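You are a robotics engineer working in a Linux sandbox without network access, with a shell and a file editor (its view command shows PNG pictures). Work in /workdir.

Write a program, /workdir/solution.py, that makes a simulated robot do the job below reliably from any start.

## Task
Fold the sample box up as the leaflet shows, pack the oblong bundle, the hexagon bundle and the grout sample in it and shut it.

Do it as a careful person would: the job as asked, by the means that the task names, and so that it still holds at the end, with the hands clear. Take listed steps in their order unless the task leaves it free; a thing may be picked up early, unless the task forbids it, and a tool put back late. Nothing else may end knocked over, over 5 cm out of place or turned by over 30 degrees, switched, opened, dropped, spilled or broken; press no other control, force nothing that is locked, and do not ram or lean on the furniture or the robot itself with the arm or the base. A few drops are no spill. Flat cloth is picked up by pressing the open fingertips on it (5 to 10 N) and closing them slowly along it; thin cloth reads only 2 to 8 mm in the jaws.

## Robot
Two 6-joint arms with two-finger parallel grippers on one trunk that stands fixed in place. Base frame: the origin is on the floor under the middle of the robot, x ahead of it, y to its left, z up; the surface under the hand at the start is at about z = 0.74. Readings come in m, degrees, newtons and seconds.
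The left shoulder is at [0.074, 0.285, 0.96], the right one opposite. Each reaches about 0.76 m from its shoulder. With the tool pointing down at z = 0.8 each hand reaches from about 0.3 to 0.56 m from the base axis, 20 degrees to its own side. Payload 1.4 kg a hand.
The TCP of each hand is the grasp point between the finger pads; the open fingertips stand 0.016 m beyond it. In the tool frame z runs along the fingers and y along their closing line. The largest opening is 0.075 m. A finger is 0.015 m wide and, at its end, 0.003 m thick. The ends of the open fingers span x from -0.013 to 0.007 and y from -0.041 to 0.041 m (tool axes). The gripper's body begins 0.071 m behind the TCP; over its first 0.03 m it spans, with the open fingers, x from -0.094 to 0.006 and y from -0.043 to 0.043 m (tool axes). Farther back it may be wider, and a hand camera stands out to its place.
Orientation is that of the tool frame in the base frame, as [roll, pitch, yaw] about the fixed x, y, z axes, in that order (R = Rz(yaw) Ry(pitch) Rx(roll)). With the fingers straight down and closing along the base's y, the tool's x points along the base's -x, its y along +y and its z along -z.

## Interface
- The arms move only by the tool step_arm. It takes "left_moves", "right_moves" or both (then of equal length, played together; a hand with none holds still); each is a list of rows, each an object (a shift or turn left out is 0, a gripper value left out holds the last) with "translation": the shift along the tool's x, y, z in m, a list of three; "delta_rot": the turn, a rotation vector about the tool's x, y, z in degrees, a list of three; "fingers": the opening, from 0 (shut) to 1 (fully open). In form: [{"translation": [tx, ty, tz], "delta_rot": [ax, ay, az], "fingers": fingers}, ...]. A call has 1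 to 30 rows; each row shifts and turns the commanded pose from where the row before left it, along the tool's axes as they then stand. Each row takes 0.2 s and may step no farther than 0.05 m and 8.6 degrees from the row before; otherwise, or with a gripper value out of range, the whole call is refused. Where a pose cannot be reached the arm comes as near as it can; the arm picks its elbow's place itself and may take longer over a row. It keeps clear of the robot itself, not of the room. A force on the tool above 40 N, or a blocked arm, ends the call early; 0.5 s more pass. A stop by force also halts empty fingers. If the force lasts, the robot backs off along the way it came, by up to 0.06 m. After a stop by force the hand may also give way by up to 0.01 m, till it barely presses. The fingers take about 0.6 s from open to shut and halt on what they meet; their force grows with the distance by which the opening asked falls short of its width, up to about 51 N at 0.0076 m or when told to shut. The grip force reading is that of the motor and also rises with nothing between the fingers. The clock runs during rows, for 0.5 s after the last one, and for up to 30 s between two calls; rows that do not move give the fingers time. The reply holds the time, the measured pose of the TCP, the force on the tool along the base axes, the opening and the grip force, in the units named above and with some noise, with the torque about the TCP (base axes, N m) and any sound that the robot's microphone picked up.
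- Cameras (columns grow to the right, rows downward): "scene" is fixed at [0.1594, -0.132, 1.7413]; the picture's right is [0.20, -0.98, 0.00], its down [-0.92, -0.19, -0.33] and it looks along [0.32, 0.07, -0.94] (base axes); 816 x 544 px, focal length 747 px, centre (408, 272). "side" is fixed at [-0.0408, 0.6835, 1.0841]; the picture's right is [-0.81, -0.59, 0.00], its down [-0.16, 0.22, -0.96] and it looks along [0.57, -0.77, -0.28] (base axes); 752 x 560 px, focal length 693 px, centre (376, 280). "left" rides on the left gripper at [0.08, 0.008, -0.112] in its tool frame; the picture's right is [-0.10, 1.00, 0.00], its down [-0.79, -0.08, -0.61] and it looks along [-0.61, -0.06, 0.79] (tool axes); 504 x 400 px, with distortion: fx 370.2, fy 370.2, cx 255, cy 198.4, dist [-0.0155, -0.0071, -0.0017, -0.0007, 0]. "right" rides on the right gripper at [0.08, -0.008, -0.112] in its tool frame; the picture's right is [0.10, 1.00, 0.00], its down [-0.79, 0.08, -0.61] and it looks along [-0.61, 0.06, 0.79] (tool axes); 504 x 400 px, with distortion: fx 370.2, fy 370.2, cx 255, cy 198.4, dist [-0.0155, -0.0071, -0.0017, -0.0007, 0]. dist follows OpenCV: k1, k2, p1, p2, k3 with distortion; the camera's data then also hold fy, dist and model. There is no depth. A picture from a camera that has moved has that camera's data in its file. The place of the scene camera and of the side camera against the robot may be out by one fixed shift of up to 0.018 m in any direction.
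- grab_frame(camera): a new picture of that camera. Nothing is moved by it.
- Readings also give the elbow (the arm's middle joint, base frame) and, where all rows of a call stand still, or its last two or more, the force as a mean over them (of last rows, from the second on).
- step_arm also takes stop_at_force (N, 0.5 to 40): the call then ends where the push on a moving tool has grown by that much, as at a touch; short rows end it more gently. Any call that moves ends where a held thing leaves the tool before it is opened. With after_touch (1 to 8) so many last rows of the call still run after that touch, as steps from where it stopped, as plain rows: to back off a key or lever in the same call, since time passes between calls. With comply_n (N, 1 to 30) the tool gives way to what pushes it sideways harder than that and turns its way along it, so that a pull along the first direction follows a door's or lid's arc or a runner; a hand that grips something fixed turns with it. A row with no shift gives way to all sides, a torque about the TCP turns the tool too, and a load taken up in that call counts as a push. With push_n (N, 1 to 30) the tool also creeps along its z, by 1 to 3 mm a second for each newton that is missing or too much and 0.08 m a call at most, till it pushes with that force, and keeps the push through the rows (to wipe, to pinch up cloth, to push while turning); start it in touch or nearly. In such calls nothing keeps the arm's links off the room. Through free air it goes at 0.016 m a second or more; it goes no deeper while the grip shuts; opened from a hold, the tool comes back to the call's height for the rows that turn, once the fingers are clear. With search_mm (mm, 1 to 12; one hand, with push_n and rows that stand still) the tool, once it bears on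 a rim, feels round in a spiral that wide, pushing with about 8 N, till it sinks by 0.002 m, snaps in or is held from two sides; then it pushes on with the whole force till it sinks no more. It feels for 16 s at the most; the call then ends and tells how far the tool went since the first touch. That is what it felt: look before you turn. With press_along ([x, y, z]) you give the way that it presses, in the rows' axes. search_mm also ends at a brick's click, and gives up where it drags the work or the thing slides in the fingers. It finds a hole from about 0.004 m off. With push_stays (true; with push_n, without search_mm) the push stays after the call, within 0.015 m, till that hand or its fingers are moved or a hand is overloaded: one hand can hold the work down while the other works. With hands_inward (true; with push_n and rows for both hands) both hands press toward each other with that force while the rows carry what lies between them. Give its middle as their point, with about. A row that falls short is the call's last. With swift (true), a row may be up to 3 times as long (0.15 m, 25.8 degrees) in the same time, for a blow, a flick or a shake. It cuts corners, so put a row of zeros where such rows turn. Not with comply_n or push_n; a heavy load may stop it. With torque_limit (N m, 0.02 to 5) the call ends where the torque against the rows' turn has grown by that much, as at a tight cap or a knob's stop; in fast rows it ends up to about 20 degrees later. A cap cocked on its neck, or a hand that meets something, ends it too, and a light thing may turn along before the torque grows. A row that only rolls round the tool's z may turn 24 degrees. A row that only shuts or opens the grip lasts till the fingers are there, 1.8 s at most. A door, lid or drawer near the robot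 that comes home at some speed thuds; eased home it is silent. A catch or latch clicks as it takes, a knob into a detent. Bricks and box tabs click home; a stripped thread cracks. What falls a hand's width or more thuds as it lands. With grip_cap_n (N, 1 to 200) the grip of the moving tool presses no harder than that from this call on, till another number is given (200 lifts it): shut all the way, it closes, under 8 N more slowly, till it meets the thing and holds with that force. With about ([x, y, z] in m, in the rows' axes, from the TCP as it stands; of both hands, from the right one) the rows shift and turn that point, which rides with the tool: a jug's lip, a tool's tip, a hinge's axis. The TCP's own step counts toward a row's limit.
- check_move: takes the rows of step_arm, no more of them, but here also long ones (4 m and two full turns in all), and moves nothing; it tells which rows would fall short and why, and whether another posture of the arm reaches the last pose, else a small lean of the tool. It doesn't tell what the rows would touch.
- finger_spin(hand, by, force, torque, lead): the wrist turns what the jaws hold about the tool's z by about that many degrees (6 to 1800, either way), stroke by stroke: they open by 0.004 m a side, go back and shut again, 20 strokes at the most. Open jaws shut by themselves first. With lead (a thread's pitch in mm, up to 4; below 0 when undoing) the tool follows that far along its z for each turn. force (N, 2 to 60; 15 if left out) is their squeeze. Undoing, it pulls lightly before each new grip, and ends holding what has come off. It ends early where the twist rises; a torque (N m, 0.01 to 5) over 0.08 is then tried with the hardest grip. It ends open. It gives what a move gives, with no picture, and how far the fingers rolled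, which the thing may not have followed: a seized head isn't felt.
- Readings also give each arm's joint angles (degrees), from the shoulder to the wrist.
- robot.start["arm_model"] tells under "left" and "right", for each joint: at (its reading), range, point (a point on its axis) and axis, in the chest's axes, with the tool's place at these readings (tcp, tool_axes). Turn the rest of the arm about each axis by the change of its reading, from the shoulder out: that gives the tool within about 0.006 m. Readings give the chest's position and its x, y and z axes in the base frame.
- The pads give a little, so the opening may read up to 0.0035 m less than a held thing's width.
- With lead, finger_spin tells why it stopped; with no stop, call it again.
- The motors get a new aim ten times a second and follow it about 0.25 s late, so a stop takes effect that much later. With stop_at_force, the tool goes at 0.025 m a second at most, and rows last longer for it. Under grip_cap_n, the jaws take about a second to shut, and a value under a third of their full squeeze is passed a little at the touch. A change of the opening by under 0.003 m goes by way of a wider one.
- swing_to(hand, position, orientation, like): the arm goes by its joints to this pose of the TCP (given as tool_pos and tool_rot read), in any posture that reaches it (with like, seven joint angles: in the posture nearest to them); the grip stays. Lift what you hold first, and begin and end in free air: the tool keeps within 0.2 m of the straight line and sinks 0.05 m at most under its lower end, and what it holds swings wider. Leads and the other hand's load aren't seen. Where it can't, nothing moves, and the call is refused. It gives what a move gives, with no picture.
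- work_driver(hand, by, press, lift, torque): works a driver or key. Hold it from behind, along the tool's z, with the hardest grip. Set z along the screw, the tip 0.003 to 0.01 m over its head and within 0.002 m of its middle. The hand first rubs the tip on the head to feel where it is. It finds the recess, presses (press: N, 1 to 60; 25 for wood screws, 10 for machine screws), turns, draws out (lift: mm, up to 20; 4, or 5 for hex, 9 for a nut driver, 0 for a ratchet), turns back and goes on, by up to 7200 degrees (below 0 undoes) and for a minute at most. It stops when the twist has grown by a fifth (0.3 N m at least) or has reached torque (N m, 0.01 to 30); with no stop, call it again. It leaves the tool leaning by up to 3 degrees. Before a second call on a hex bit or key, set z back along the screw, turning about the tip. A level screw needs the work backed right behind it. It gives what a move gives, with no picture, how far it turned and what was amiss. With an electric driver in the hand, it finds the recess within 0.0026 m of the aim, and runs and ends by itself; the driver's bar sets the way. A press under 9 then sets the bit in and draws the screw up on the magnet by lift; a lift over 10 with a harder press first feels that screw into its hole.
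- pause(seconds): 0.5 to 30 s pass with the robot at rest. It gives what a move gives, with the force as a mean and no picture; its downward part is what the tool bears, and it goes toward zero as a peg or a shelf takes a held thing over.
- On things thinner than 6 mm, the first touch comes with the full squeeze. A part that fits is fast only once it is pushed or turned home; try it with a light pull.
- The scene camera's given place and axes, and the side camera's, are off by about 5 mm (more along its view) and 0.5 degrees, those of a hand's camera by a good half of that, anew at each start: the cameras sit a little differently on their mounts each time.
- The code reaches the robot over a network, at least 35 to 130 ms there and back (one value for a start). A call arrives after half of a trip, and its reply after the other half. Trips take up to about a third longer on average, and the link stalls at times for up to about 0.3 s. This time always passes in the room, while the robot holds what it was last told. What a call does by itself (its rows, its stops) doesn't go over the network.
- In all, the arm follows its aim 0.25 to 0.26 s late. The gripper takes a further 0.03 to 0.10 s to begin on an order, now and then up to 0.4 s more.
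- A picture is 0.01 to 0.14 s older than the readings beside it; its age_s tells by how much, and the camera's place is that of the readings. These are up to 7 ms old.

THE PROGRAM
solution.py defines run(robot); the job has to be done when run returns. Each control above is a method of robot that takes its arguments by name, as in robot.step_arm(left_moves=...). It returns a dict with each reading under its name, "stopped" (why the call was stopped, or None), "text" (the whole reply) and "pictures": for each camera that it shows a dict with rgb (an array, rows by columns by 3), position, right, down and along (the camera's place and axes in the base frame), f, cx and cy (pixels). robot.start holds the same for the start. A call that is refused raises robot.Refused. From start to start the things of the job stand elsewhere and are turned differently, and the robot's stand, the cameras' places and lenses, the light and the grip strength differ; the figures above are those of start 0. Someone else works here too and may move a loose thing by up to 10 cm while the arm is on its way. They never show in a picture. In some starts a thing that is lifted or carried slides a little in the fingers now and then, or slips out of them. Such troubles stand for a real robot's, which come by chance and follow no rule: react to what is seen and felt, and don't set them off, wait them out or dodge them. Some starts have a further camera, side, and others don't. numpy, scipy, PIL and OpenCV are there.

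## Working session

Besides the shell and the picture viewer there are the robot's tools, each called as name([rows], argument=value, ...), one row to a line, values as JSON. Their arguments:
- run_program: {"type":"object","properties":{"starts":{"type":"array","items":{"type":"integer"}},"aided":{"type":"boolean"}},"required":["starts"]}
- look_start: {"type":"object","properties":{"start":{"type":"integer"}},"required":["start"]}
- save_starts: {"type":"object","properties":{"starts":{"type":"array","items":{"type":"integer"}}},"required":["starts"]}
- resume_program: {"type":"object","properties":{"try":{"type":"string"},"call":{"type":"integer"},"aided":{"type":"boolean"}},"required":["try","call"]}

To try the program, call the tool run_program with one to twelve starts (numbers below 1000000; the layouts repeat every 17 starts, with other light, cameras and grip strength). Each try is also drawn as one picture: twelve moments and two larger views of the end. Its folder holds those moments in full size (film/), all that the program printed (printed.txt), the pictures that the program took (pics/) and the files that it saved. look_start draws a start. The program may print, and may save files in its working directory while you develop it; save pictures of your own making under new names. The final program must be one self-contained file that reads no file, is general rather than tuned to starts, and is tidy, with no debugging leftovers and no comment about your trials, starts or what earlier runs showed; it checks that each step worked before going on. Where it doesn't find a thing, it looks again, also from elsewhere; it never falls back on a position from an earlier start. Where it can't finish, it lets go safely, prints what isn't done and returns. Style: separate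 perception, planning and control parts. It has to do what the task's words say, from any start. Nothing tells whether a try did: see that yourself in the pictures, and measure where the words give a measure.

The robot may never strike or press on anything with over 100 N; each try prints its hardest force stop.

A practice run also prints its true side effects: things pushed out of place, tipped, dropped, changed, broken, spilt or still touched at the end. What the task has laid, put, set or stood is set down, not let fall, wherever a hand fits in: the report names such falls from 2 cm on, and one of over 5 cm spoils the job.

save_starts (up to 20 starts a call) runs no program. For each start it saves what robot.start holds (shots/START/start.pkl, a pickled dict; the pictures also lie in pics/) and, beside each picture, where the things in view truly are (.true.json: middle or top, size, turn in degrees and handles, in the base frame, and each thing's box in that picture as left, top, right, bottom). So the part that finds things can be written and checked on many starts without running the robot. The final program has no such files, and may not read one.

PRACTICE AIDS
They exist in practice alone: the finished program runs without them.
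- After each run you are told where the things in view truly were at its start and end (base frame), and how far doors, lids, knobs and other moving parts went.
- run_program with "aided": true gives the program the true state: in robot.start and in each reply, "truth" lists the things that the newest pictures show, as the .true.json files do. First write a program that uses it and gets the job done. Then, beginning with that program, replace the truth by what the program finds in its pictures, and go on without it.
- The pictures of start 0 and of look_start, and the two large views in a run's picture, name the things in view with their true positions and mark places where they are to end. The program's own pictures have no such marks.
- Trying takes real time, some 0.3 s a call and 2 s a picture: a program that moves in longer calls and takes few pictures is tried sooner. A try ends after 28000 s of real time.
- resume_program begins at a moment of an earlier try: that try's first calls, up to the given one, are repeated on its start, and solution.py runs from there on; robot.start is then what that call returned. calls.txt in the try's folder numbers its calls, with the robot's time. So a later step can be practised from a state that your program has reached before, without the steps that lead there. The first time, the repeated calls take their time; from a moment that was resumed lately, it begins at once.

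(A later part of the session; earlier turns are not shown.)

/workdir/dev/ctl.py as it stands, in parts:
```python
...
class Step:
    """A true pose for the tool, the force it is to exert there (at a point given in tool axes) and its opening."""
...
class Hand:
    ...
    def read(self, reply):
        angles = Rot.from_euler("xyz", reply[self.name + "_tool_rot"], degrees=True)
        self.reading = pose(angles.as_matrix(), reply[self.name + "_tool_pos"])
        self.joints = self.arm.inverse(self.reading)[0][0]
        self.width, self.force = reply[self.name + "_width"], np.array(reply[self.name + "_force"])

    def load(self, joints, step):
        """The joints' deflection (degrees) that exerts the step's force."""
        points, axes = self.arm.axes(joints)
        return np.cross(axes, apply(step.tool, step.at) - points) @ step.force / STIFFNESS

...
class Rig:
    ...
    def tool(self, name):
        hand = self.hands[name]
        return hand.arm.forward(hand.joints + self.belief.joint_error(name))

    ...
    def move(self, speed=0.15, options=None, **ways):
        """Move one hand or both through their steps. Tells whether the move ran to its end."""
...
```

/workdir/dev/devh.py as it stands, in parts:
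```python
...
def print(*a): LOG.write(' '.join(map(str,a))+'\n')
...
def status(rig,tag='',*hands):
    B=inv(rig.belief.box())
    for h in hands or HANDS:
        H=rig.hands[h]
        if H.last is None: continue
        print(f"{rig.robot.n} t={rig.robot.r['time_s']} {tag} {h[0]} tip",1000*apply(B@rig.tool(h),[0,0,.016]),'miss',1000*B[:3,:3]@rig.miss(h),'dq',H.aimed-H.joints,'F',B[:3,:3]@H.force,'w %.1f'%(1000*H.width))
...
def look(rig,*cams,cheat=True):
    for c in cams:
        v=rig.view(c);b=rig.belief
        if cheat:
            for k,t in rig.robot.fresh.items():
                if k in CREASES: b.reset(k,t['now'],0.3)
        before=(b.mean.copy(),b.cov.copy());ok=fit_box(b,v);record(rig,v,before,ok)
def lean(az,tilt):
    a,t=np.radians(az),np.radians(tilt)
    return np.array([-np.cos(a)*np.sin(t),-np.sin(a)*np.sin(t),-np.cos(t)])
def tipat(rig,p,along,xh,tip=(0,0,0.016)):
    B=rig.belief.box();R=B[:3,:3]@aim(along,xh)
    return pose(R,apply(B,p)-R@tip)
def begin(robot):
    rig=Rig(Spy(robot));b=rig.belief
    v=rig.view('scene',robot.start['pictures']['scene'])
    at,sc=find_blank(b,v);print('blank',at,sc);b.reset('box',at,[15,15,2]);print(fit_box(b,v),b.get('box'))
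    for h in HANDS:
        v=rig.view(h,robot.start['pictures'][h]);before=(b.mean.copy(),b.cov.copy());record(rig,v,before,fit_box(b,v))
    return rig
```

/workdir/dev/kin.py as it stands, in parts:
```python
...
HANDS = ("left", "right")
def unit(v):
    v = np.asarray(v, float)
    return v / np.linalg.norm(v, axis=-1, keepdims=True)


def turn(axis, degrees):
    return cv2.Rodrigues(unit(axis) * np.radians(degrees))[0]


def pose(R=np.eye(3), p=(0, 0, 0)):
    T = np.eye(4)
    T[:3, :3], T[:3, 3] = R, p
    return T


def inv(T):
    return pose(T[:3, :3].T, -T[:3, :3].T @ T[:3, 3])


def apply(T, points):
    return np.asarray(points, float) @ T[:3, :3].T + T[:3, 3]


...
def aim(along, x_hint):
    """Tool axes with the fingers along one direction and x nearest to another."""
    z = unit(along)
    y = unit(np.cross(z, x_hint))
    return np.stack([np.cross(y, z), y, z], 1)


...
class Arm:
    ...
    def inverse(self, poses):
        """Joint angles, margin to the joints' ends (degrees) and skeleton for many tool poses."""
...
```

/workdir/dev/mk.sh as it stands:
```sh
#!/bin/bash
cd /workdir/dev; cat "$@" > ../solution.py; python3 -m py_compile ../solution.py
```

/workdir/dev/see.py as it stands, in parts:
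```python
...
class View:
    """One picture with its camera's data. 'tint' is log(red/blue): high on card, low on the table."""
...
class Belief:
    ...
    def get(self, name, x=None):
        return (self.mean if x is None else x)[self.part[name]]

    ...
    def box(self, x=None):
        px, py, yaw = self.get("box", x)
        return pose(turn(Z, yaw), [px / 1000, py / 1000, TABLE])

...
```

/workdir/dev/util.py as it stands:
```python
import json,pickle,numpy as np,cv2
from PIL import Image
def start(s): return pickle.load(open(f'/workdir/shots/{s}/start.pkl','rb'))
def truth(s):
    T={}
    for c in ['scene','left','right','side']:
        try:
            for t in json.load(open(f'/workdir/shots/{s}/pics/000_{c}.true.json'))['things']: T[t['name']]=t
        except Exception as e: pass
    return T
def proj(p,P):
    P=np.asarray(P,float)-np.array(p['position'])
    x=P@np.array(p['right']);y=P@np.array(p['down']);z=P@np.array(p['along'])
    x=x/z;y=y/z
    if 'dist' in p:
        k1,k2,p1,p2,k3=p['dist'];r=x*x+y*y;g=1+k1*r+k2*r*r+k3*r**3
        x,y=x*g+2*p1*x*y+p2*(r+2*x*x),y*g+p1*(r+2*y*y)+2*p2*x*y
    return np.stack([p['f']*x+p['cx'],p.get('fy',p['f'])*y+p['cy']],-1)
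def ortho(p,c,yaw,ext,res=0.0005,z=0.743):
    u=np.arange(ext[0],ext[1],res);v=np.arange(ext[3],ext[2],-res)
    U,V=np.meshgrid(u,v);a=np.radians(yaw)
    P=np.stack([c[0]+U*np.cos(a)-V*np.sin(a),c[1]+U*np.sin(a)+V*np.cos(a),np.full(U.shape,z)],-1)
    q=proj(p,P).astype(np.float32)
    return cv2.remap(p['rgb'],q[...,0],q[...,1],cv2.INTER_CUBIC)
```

View /tmp/m.png

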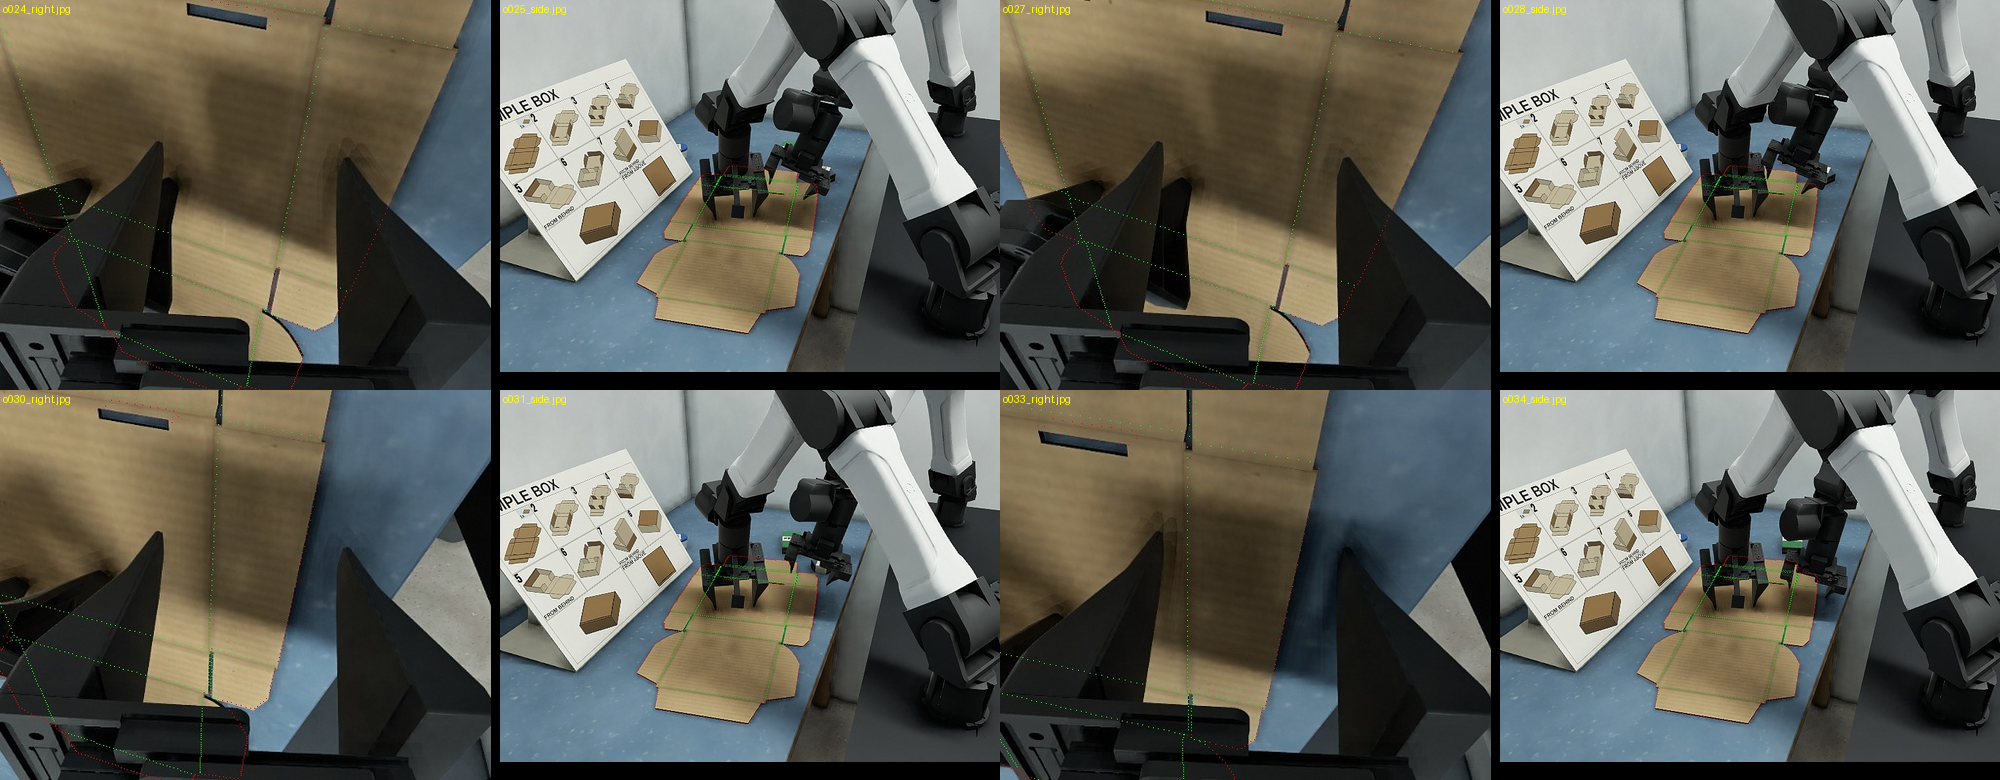

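```bash
cd /workdir/dev; python3 - <<'E'
from util import *
import glob
for f in('kin','model','see'): exec(open(f'/workdir/dev/{f}.py').read())
ims=[]
for n in ('018','020','022'):
    d=pickle.load(open(glob.glob(f'../runs/005*/v{n}_right.pkl')[0],'rb'));ims.append(cv2.resize(d['view']['rgb'][100:240,270:410],None,fx=3.5,fy=3.5,interpolation=cv2.INTER_CUBIC))
    print(np.round(d['after'][0][-18:],1))
row=[]
for s in range(7):
    im=start(s)['pictures']['right']['rgb']
    row.append(np.vstack([cv2.resize((255*(im[120:190,a:a+70]/255)**.6).astype(np.uint8),None,fx=3,fy=3,interpolation=cv2.INTER_CUBIC) for a in (115,315)]))
Image.fromarray(np.vstack([np.hstack(ims),np.hstack(row)])).save('/tmp/m.png')
for s in (0,1,2,9):
  d=start(s)
  for h in HANDS:
    T=pose(Rot.from_euler('xyz',d[h+'_tool_rot'],degrees=True).as_matrix(),d[h+'_tool_pos']);v=View(h,d['pictures'][h]);print(s,h,np.round((inv(T)@v.given)[:3,2:].T.ravel(),4),v.f,v.centre,v.size)
E
```

```text
[-1.3  0.8 -2.2  5.6 -0.6  1.7 -0.   0.1  0.2  0.3  0.4 -0.3  2.4 -0.8
 -0.1  0.   0.1  0. ]
[-1.2  0.7 -2.2  5.6 -0.7  1.6  0.   0.1  0.2  0.3  0.3 -0.4  2.4 -0.9
 -0.1  0.   0.1  0. ]
[-1.2  0.6 -1.9  5.5 -0.6  1.7  0.2  0.1  0.3  0.6  0.1 -0.4  2.1 -0.9
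 -0.8  0.   0.   0. ]
0 left [-0.6081 -0.0589  0.7917  0.0796  0.0085 -0.1119] 370.2 [254.5 197.9] [504 400]
0 right [-0.6087  0.0588  0.7912  0.0802 -0.0077 -0.1116] 370.2 [254.5 197.9] [504 400]
1 left [-0.6095 -0.06    0.7905  0.0805  0.0083 -0.1118] 370.2 [254.5 197.9] [504 400]
1 right [-0.6085  0.0589  0.7913  0.0796 -0.008  -0.1113] 370.2 [254.5 197.9] [504 400]
2 left [-0.6112 -0.0617  0.7891  0.0798  0.008  -0.1117] 370.2 [254.5 197.9] [504 400]
2 right [-0.6099  0.0581  0.7903  0.0803 -0.0078 -0.1116] 370.2 [254.5 197.9] [504 400]
9 left [-0.6086 -0.0593  0.7913  0.0792  0.0083 -0.1121] 370.2 [254.5 197.9] [504 400]
9 right [-0.6088  0.0613  0.791   0.0801 -0.0085 -0.1115] 370.2 [254.5 197.9] [504 400]
```

View /tmp/m.png

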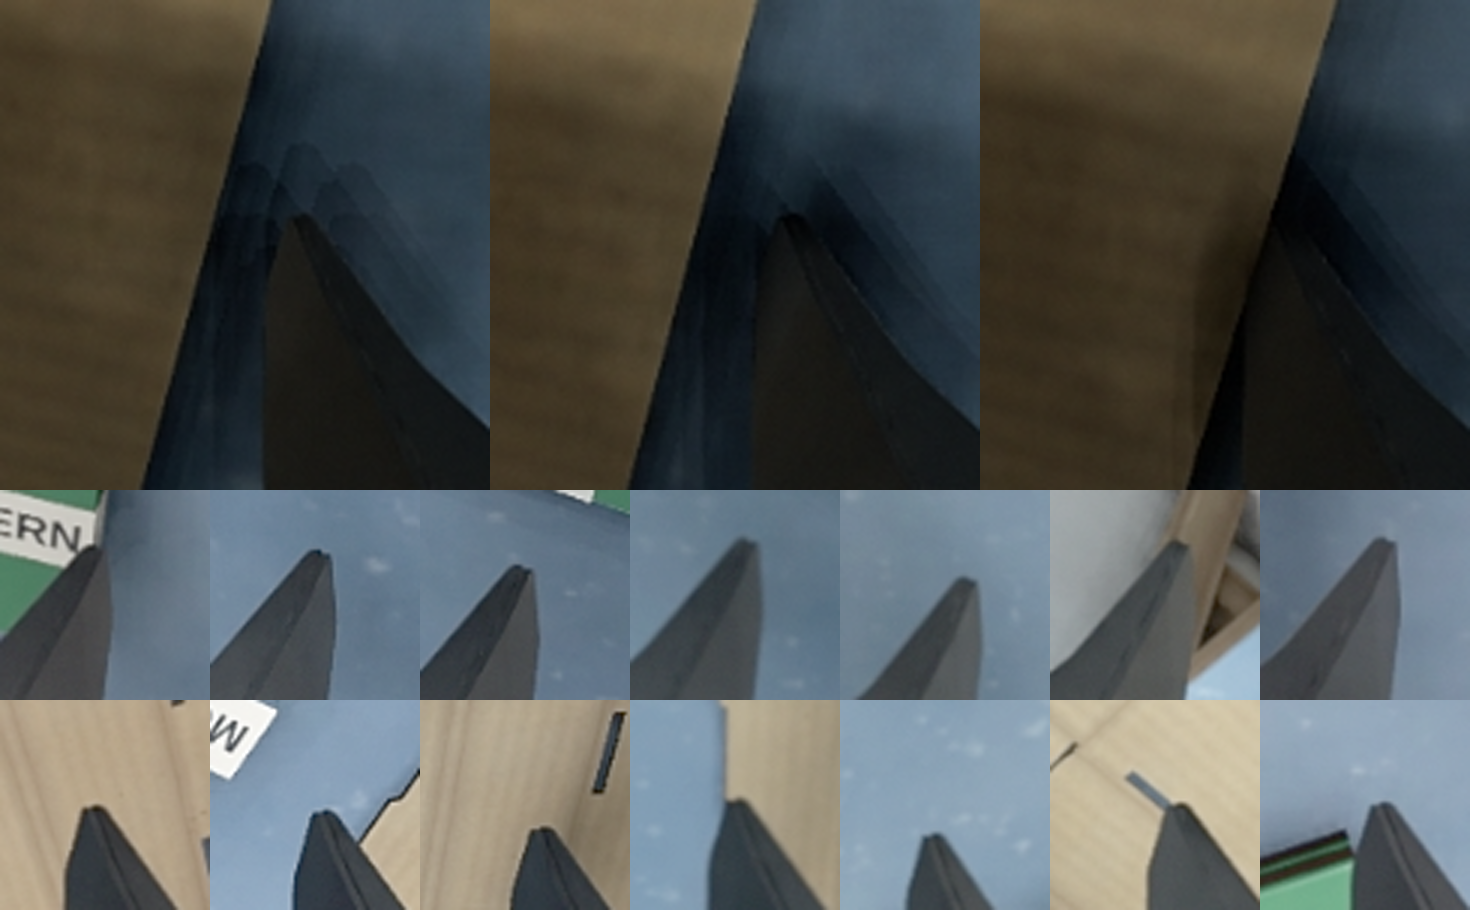

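```bash
cd /workdir; cat > dev/e4.py <<'E'
def run(robot):
    rig=begin(robot);b=rig.belief
    # the right camera looks at the left gripper
    def lookat(eye,target,roll):
        M=b.mounts['right'];z=unit(np.array(target)-eye);best=None
        for r in range(0,360,10):
            C=pose(aim(z,X)@turn(Z,r)@turn(X,-12),eye);T=C@inv(M);m=rig.hands['right'].arm.inverse(T)[1][0]
            if apply(T,[0,0,0])[2]>0.8 and (best is None or m>best[0]): best=(m,T)
        print(best[0]);return best[1]
    P=np.array([0.36,0.06,0.82])
    for xh,f in ((-X,0),(-X,1),(Y,1),(turn(Z,-45)@-X,1)):
        Lp=pose(aim(-Z,xh),P);tgt=P+[0,0,0.03]
        rig.move(left=Step(Lp,fingers=f),right=lookat(tgt+[0.0,-0.24,0.06],tgt,0));status(rig)
        look(rig,'right','side','left')
    # the table's height under single fingers, at several leans
    rig.move(left=pose(aim(-Z,-X),[0.33,0.25,0.92]),right=tipat(rig,[-0.05,-0.1,0.12],-Z,-X));look(rig,'right')
    for along,xh,f in ((-Z,-X,0),(lean(180,25),-X,0),(lean(0,15),-X,0),(lean(-90,25),-X,0),(lean(-90,25),-X,1),(lean(-90,45),-X,1),(lean(-90,10),-X,1)):
        R_=aim(along,xh);tip=np.array([0,-0.0375*f*np.sign(R_[2,1]),0.016])
        T=lambda z:tipat(rig,[-0.05,-0.11,z],along,xh,tip)
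        rig.move(right=Step(T(0.03),fingers=f));look(rig,'right')
        rig.move(0.04,right=[T(0.005),Step(T(0.003),[0,0,-6],tip)]);look(rig,'right');status(rig,'touch','right')
        print('   lowest',1000*apply(inv(b.box())@rig.tool('right'),tip),b.get('right mount'))
        rig.move(right=T(0.03))
E
dev/mk.sh kin.py model.py see.py ctl.py devh.py e4.py
```

```text
(no output)
```

run_program(starts=[9])

```text
start 9: the program ran to its end; ended at 75 s after 53 calls; force stops 0; side effects: none; picture: runs/006_start9/film.png
truly, at the start (base frame, m): sample box middle [0.431, -0.001, 0.741], turned 9.0 degrees; oblong bundle middle [0.42, -0.293, 0.75], turned 106.0 degrees; sample box inside top [0.43, 0.001, 0.743], turned 9.0 degrees; hexagon bundle middle [0.314, -0.195, 0.75], turned 2.0 degrees; grout sample middle [0.696, -0.176, 0.755], turned 122.0 degrees; sample box left back ear middle [0.298, 0.086, 0.741], turned to 0.0 degrees (shut 90.0, open 0.0); sample box left side middle [0.315, -0.02, 0.741], turned to 0.0 degrees (shut 90.0, open 0.0); sample box left front ear middle [0.333, -0.126, 0.741], turned to -0.0 degrees (shut 90.0, open 0.0); sample box back wall middle [0.413, 0.105, 0.741], turned to -0.0 degrees (shut 90.0, open 0.0); sample box left lid wing middle [0.291, 0.192, 0.741], turned to 0.0 degrees (shut 90.0, open 0.0); sample box inner wall middle [0.457, -0.163, 0.741], turned to -0.0 degrees (shut 90.0, open 0.0); sample box wall top middle [0.453, -0.135, 0.741], turned to -0.0 degrees (shut 90.0, open 0.0); sample box front wall middle [0.448, -0.106, 0.741], turned to -0.0 degrees (shut 90.0, open 0.0); sample box lid middle [0.397, 0.206, 0.741], turned to 0.0 degrees (shut 90.0, open 0.0);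 sample box right back ear middle [0.529, 0.124, 0.741], turned to 0.0 degrees (shut 90.0, open 0.0); sample box right side middle [0.546, 0.019, 0.741], turned to 0.0 degrees (shut 90.0, open 0.0)
truly, at the end (base frame, m): sample box middle [0.43, -0.001, 0.742], turned 9.0 degrees; oblong bundle middle [0.42, -0.293, 0.75], turned 106.0 degrees; sample box inside top [0.43, 0.001, 0.743], turned 9.0 degrees; hexagon bundle middle [0.314, -0.195, 0.75], turned 2.0 degrees; grout sample middle [0.696, -0.176, 0.755], turned 122.0 degrees; sample box front wall middle [0.448, -0.106, 0.741], turned to -0.0 degrees (shut 90.0, open 0.0); sample box left front ear middle [0.332, -0.126, 0.742], turned to 0.0 degrees (shut 90.0, open 0.0); sample box wall top middle [0.452, -0.135, 0.742], turned to 0.1 degrees (shut 90.0, open 0.0); sample box inner wall middle [0.457, -0.163, 0.742], turned to -0.0 degrees (shut 90.0, open 0.0); sample box left side middle [0.315, -0.019, 0.742], turned to 0.0 degrees (shut 90.0, open 0.0); sample box right front ear middle [0.563, -0.088, 0.742], turned to 0.0 degrees (shut 90.0, open 0.0); sample box right side middle [0.546, 0.018, 0.742], turned to -0.0 degrees (shut 90.0, open 0.0); sample box back wall middle [0.413, 0.105, 0.742], turned to -0.0 degrees (shut 90.0, open 0.0); sample box left back ear middle [0.298, 0.086, 0.742], turned to -0.0 degrees (shut 90.0, open 0.0); sample box left lid wing middle [0.291, 0.192, 0.741], turned to 0.0 degrees (shut 90.0, open 0.0); sample box right back ear middle [0.528, 0.124, 0.742], turned to 0.0 degrees (shut 90.0, open 0.0)
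truly, parts that move: sample box left back ear turns from 90 (shut) to 0 (open) degrees: 0 at the start, 0 to 0 on the way, -0 at the end; sample box left side turns from 90 (shut) to 0 (open) degrees: 0 at the start, 0 to 0 on the way, 0 at the end; sample box left front ear turns from 90 (shut) to 0 (open) degrees: -0 at the start, -0 to -0 on the way, 0 at the end; sample box back wall turns from 90 (shut) to 0 (open) degrees: -0 at the start, -0.1 to -0 on the way, -0 at the end; sample box left lid wing turns from 90 (shut) to 0 (open) degrees: 0 at the start, 0 to 0 on the way, 0 at the end; sample box inner wall turns from 90 (shut) to 0 (open) degrees: -0 at the start, -0 to -0 on the way, -0 at the end; sample box wall top turns from 90 (shut) to 0 (open) degrees: -0 at the start, -0 to 0.1 on the way, 0.1 at the end; sample box front wall turns from 90 (shut) to 0 (open) degrees: -0 at the start, -0 to -0 on the way, -0 at the end
```

```bash
cd /workdir; grep -v LOOK runs/006*/log.txt | cut -c1-170;  python3 - <<'E'
import glob,cv2,numpy as np
fs=sorted(glob.glob('runs/006*/pics/*_right.png'))[1:5]
ims=[cv2.resize((255*(cv2.imread(f)/255)**.55).astype(np.uint8),None,fx=1.6,fy=1.6,interpolation=cv2.INTER_CUBIC) for f in fs]
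cv2.imwrite('/tmp/m.png',np.vstack([np.hstack(ims[:2]),np.hstack(ims[2:])]))
E
```

```text
blank (np.float64(435.0), np.float64(5.551115123125783e-13), 9) 0.9508888113432673
True [435.    2.4   9.6]
48.571218989996396
1 t=8.0  l tip [-62.5  72.3  63.1] miss [1.  0.1 0.9] dq [-0.1  0.2 -0.6  0.5  0.1 -0.1] F [-1.4  1.4  0.2] w 0.0
1 t=8.0  r tip [-81.4 -14.8 148.5] miss [ 1.5 -1.6  1.5] dq [-0.2 -0.1 -0.4  0.5  0.1 -0.4] F [ 0.6 -0.8  1.9] w 75.1
48.571218989996396
5 t=13.2  l tip [-57.6  69.6  63.7] miss [-0.5  2.2  0.3] dq [-0.2  0.1 -0.1  0.6 -0.  -0.1] F [-1.3  1.7  1.2] w 75.1
5 t=13.2  r tip [-78.2 -17.  148.2] miss [ 2.1 -0.   1.8] dq [-0.1 -0.  -0.2 -0.1 -0.1  0. ] F [ 2.5  0.2 -0.8] w 75.1
48.571218989996396
  >> 9 None ['left hand out of reach, approached as far as the arm can: row 6 (row 6: the arm would meet the other arm; short by 0.0 m and 5.0 degrees)']
9 t=15.8  l tip [-53.1  74.2  63.6] miss [-3.7 -3.   0.4] dq [  5.6  -3.3   5.6  -2.3  -0.5 -49.5] F [ 1.4  2.6 -0.1] w 74.6
9 t=15.8  r tip [-78.6 -18.3 147.6] miss [3.9 0.6 2.4] dq [-0.1 -0.  -0.1 -0.8  0.1  0.1] F [ 1.1 -2.1  1. ] w 75.0
48.571218989996396
13 t=20.2  l tip [-66.8  76.5  51.5] miss [10.4 -5.6 12.5] dq [  5.2   0.2  -4.3   0.8   1.1 -47.9] F [-0.5 -0.3  0.1] w 75.1
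13 t=20.2  r tip [-76.1 -17.8 148.8] miss [ 2.  -0.2  1.3] dq [-0.1  0.1 -0.3  0.  -0.  -0.1] F [ 2.2  0.6 -0.9] w 75.1
22 t=30.8 touch r tip [ -52.8 -110.8    4.2] miss [ 5.8  2.7 -1.2] dq [-0.   0.2 -0.9  0.6 -0.1  0.1] F [-2.6 -0.8  8.1] w 0.2
   lowest [ -52.8 -110.8    4.2] [ 2.5 -0.6 -2.9 -0.1 -0.   0. ]
27 t=37.1 touch r tip [ -51.5 -111.2    6.3] miss [ 2.5  1.8 -3.3] dq [-0.   0.6 -0.3 -0.8  0.1 -0.1] F [-0.3 -0.9 10.8] w 0.2
   lowest [ -51.5 -111.2    6.3] [ 1.5 -1.4 -4.4 -0.1 -0.   0. ]
32 t=43.9 touch r tip [ -49.3 -110.     7.2] miss [ 0.2  0.3 -4.2] dq [ 0.   0.2  0.3 -0.2 -0.2  0.1] F [0.9 0.9 9.7] w 0.2
   lowest [ -49.3 -110.     7.2] [ 1.6 -1.3 -4.6 -0.1 -0.   0. ]
37 t=50.5 touch r tip [ -51.9 -111.3    3.4] miss [ 2.1  1.6 -0.4] dq [ 0.   0.2 -0.5  0.1 -0.2  0.4] F [ 0.6 -0.1  7. ] w 0.2
   lowest [ -51.9 -111.3    3.4] [ 1.4 -1.4 -4.9 -0.1 -0.   0. ]
42 t=56.9 touch r tip [-51.3 -76.3  20.1] miss [ 1.4  0.3 -1.2] dq [ 0.1  0.3 -0.4 -0.2 -0.3  0.1] F [ 0.7 -1.8  8.4] w 74.8
   lowest [ -51.1 -110.3    4.2] [ 1.4 -1.4 -4.9 -0.1  0.   0. ]
47 t=64.4 touch r tip [-51.2 -84.4  30.9] miss [ 1.3  1.5 -1.4] dq [ 0.1  0.5 -0.5 -0.1 -0.4  0.2] F [-2.2  0.3  8.9] w 74.4
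   lowest [ -51.  -110.9    4.4] [ 1.2 -1.4 -4.  -0.1 -0.   0. ]
52 t=72.6 touch r tip [-50.9 -72.8  11.8] miss [ 1.  -0.2 -2.2] dq [-0.2  0.5 -0.3 -0.2 -0.  -0.3] F [ 1.1 -1.   9.5] w 74.9
   lowest [ -51.1 -109.7    5.3] [ 1.3 -1.3 -4.3 -0.1 -0.1  0. ]
```

View /tmp/m.png

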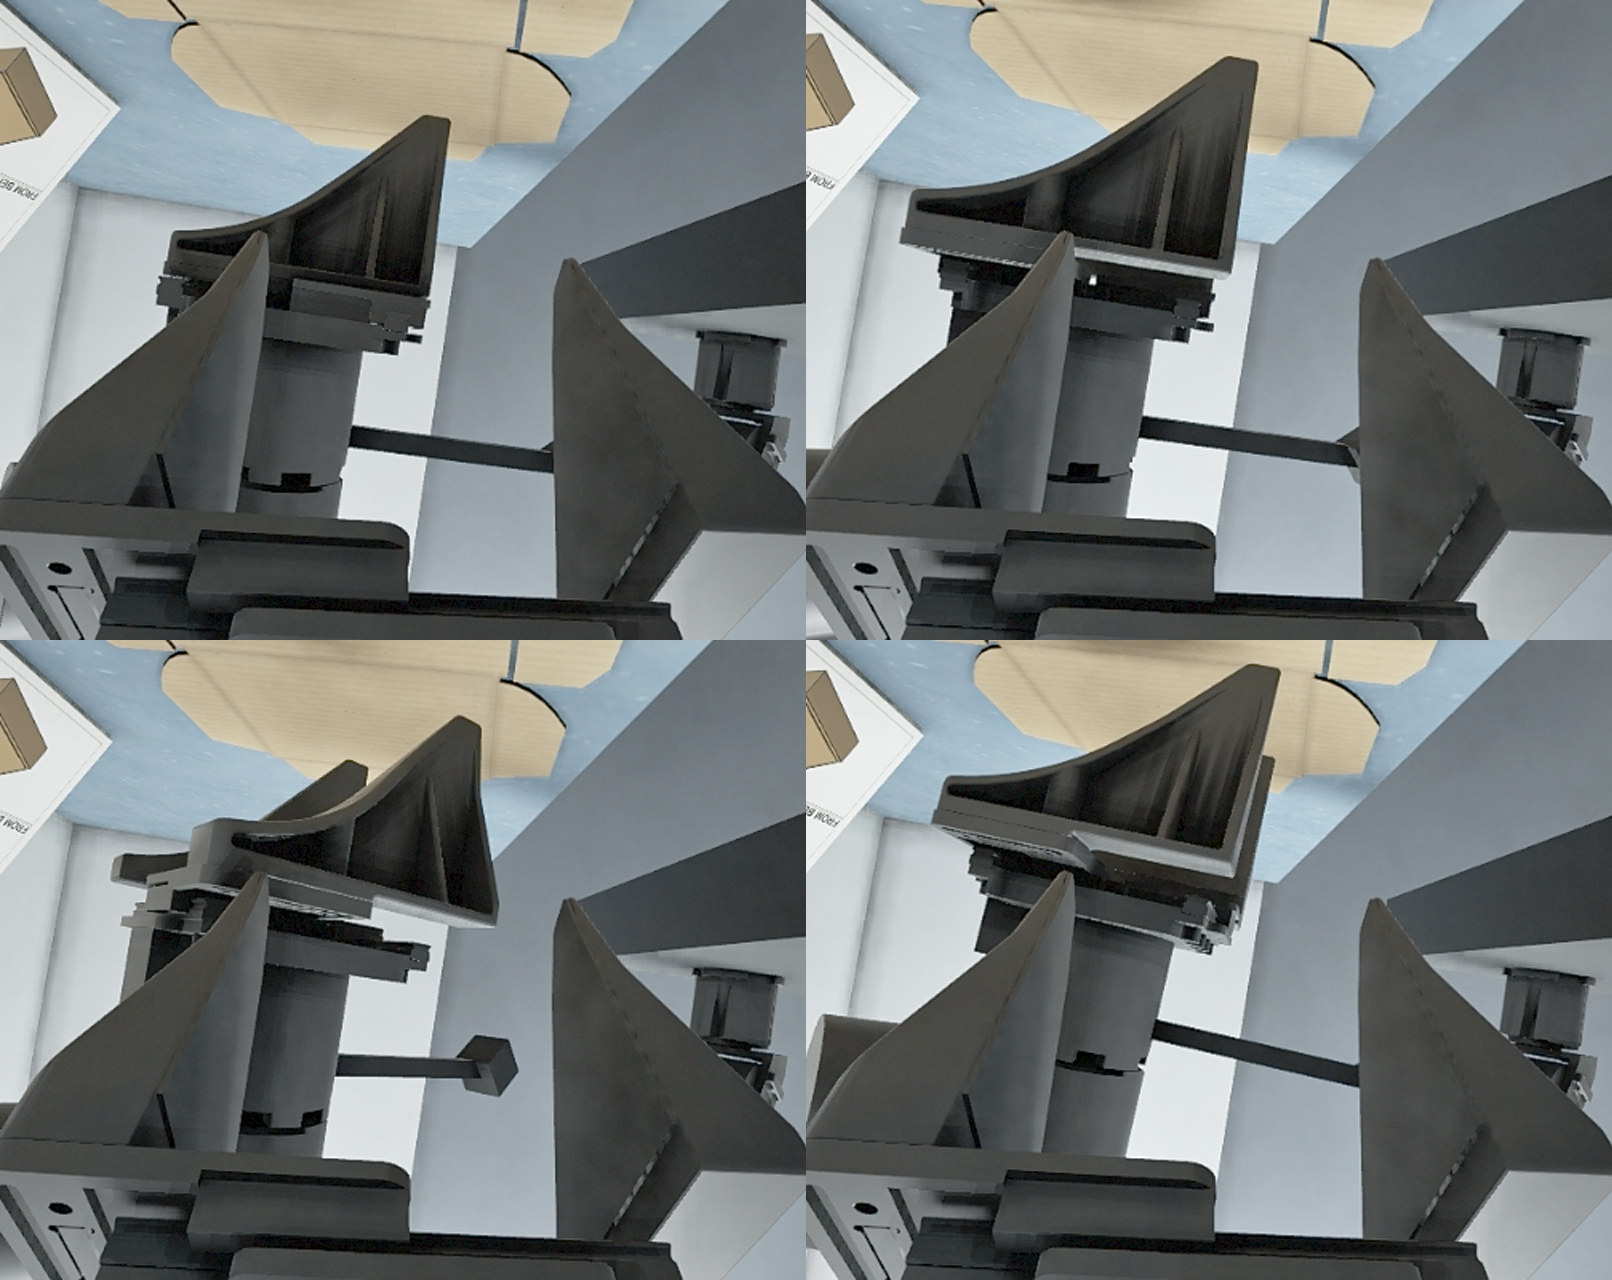

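```bash
cd /workdir; ls; ls dev runs; cat dev/mk.sh; cat dev/kin.py dev/model.py
```

```text
__pycache__
dev
pics
runs
shots
solution.py
start0
dev:
an1.py
an2.py
an3.py
ctl.py
devh.py
e1.py
e2.py
e3.py
e4.py
exp_base.py
fit0.py
kin.py
mk.sh
model.py
mont.py
see.py
t1.py
util.py

runs:
002_start0
003_start14
004_start14
005_start9
006_start9
#!/bin/bash
cd /workdir/dev; cat "$@" > ../solution.py; python3 -m py_compile ../solution.py
import numpy as np
import cv2
from scipy.spatial.transform import Rotation as Rot

X, Y, Z = np.eye(3)
HANDS = ("left", "right")


def unit(v):
    v = np.asarray(v, float)
    return v / np.linalg.norm(v, axis=-1, keepdims=True)


def turn(axis, degrees):
    return cv2.Rodrigues(unit(axis) * np.radians(degrees))[0]


def pose(R=np.eye(3), p=(0, 0, 0)):
    T = np.eye(4)
    T[:3, :3], T[:3, 3] = R, p
    return T


def inv(T):
    return pose(T[:3, :3].T, -T[:3, :3].T @ T[:3, 3])


def apply(T, points):
    return np.asarray(points, float) @ T[:3, :3].T + T[:3, 3]


def about(point, axis, degrees):
    R = turn(axis, degrees)
    return pose(R, np.asarray(point, float) - R @ point)


def shifted(T, by):
    return pose(T[:3, :3], T[:3, 3] + by)


def rotvec(R):
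    return np.degrees(Rot.from_matrix(R).as_rotvec())


def aim(along, x_hint):
    """Tool axes with the fingers along one direction and x nearest to another."""
    z = unit(along)
    y = unit(np.cross(z, x_hint))
    return np.stack([np.cross(y, z), y, z], 1)


def blend(A, B, s):
    w = Rot.from_matrix(A[:3, :3].T @ B[:3, :3]).as_rotvec()
    return pose(A[:3, :3] @ cv2.Rodrigues(w * s)[0], A[:3, 3] * (1 - s) + B[:3, 3] * s)


def wrap(degrees):
    return (np.asarray(degrees) + 180.0) % 360.0 - 180.0


class Arm:
    """Closed-form kinematics: base yaw, three parallel pitch joints, wrist yaw and roll."""

    def __init__(self, model, chest):
        used = [0, 1, 3, 4, 5, 6]
        self.at = np.array(model["at"])[used]
        self.range = np.array(model["range"])[used]
        self.point = apply(chest, model["point"])[used]
        self.axis = unit(np.array(model["axis"])[used] @ chest[:3, :3].T)
        self.tool = chest @ pose(Rot.from_matrix(np.array(model["tool_axes"]).T).as_matrix(), model["tcp"])
        p, a = self.point, self.axis
        wrist = p[5] + a[5] * ((p[4] - p[5]) @ a[5])
        self.wrist_in_tool = apply(inv(self.tool), wrist)
        out = np.cross(a[1], Z)
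        self.heading = np.arctan2(out[1], out[0])
        flat = lambda v: complex(v @ out, v @ Z)
        self.shoulder = flat(p[1] - p[0])
        self.upper, self.fore, self.neck = flat(p[2] - p[1]), flat(p[3] - p[2]), flat(wrist - p[3])
        self.neck_axis = flat(a[4])
        self.wrist_at = self._wrist_angles(self.tool[None, :3, :3], a[1][None], a[4][None])

    def _wrist_angles(self, R, normal, neck_axis):
        roll_axis = R[:, :, 2] * np.sign(self.axis[5] @ self.tool[:3, 2])
        yaw = np.arctan2((np.cross(normal, roll_axis) * neck_axis).sum(1), (normal * roll_axis).sum(1))
        roll = np.arctan2((np.cross(neck_axis, R[:, :, 0]) * roll_axis).sum(1), (neck_axis * R[:, :, 0]).sum(1))
        return np.degrees(np.stack([yaw, roll], 1))

    def forward(self, q):
        T = np.eye(4)
        for point, axis, change in zip(self.point, self.axis, q - self.at):
            T = T @ about(point, axis, change)
        return T @ self.tool

    def inverse(self, poses):
        """Joint angles, margin to the joints' ends (degrees) and skeleton for many tool poses."""
        poses = np.asarray(poses).reshape(-1, 4, 4)
        R = poses[:, :3, :3]
        wrist = poses[:, :3, 3] + R @ self.wrist_in_tool
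        d = wrist - self.point[0]
        heading = np.arctan2(d[:, 1], d[:, 0])
        out = np.stack([np.cos(heading), np.sin(heading), 0 * heading], 1)
        normal = np.cross(Z, out)
        side = np.sign(np.cross(self.axis[1], self.tool[:3, 2]) @ self.axis[4])
        neck_axis = side * unit(np.cross(normal, R[:, :, 2]) + 1e-12)
        neck_turn = ((neck_axis * out).sum(1) + 1j * neck_axis[:, 2]) / self.neck_axis
        neck_turn /= np.abs(neck_turn)
        goal = np.hypot(d[:, 0], d[:, 1]) + 1j * d[:, 2] - self.neck * neck_turn - self.shoulder
        a, b, c = abs(self.upper), abs(self.fore), np.abs(goal)
        cos = (a * a + c * c - b * b) / (2 * a * c)
        upper = a * goal / c * np.exp(1j * np.arccos(np.clip(cos, -1, 1)))
        pitch = -np.degrees(np.angle([upper / self.upper, (goal - upper) / self.fore, neck_turn]))
        sign = np.sign(self.axis[1:4] @ self.axis[1])
        change = np.column_stack([np.degrees(heading - self.heading) * np.sign(self.axis[0, 2]),
                                  pitch[0], (pitch[1] - pitch[0]) * sign[1], (pitch[2] - pitch[1]) * sign[2],
                                  self._wrist_angles(R, normal, neck_axis) - self.wrist_at])
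        middle = self.range.mean(1)
        q = middle + wrap(self.at + change - middle)
        margin = np.minimum(q - self.range[:, 0], self.range[:, 1] - q).min(1)
        margin = np.minimum(margin, (a + b - 0.004 - c) * 600)
        lift = lambda w: self.point[0] + w.real[:, None] * out + w.imag[:, None] * Z
        shoulder = np.full(len(R), self.shoulder)
        skeleton = np.stack([lift(shoulder), lift(shoulder + upper), lift(shoulder + goal), wrist,
                             wrist - side * 0 * neck_axis + neck_axis], 1)
        return q, margin, skeleton

    def axes(self, q):
        """A point on each joint's axis and its direction, at these joint angles."""
        T, points, axes = np.eye(4), [], []
        for point, axis, change in zip(self.point, self.axis, q - self.at):
            points.append(apply(T, point))
            axes.append(T[:3, :3] @ axis)
            T = T @ about(point, axis, change)
        return np.array(points), np.array(axes)


# ----------------------------------------------------------------------------- the box
# Box frame: origin on the table under the middle of the floor, u across, v toward the lid.

CARD = 0.003
HALF_U, HALF_V, WALL = 0.0915, 0.0815, 0.051
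EAR_V, EAR_END = 0.078, 0.136
TOP_V, INNER_V, INNER_END, TAB_END = -0.1325, -0.1395, -0.189, -0.192
LID_V, FLAP_V, FLAP_END = 0.1325, 0.2855, 0.3285
WING_U, WING_END = 0.0875, 0.1305


def _mirror(points, su=1, sv=1):
    points = np.array(points, float) * [su, sv]
    return points if su * sv > 0 else points[::-1]


def _symmetric(half):
    return np.vstack([half, _mirror(half, -1)])


def _panels():
    """name: (parent, point on the crease, crease axis, outline in the flat blank, anticlockwise)."""
    edge = HALF_U + WALL
    side = [(HALF_U, -EAR_V), (edge, -EAR_V), (edge, EAR_V), (HALF_U, EAR_V)]
    ear = [(0.0945, EAR_V), (0.141, EAR_V), (0.141, 0.116), (0.1315, EAR_END), (0.0945, EAR_END)]
    wing = [(WING_U, 0.1385), (0.0985, 0.1415), (0.1095, 0.1505), (0.1205, 0.1655), (WING_END, 0.1865),
            (WING_END, 0.2625), (WING_U, 0.2795)]
    inner = [(0.034, INNER_END), (0.034, TAB_END), (0.067, TAB_END), (0.067, INNER_END), (0.0875, INNER_END),
             (0.089, INNER_V)]
    panels = {
        "floor": (None, (0, 0), Z, _symmetric([(HALF_U, -HALF_V), (HALF_U, HALF_V)])),
        "front": ("floor", (0, -HALF_V), -X, _symmetric([(HALF_U, TOP_V), (HALF_U, -HALF_V)])),
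        "top": ("front", (0, TOP_V), -X, _symmetric([(0.089, INNER_V), (0.089, TOP_V)])),
        "inner": ("top", (0, INNER_V), -X, _symmetric(inner)),
        "back": ("floor", (0, HALF_V), X, _symmetric([(HALF_U, HALF_V), (HALF_U, LID_V)])),
        "lid": ("back", (0, LID_V), X, _symmetric([(WING_U, LID_V), (WING_U, FLAP_V)])),
        "flap": ("lid", (0, FLAP_V), X, _symmetric([(0.0815, FLAP_V), (0.0715, FLAP_END)])),
    }
    for name, s in (("near", -1), ("far", 1)):
        panels[name] = ("floor", (s * HALF_U, 0), -s * Y, _mirror(side, s))
        panels[name + " front ear"] = (name, (0, -EAR_V), -X, _mirror(ear, s, -1))
        panels[name + " back ear"] = (name, (0, EAR_V), X, _mirror(ear, s))
        panels[name + " wing"] = ("lid", (s * WING_U, 0), -s * Y, _mirror(wing, s))
    return panels


PANELS = _panels()
CREASES = [name for name in PANELS if name != "floor"]
SLOTS = [_mirror([(0.0325, -0.0732), (0.070, -0.0732), (0.070, -0.078), (0.0325, -0.078)], s) for s in (-1, 1)]


def panel_frames(angles):
    """Where each panel of the flat blank is carried by these crease angles, in the box frame."""
    frames = {}
    for name, (parent, point, axis, _) in PANELS.items():
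        frames[name] = np.eye(4) if parent is None else \
            frames[parent] @ about([*point, CARD / 2], axis, angles.get(name, 0.0))
    return frames


def at_height(points, z):
    points = np.asarray(points, float)
    return np.column_stack([points, np.broadcast_to(z, len(points))])
```

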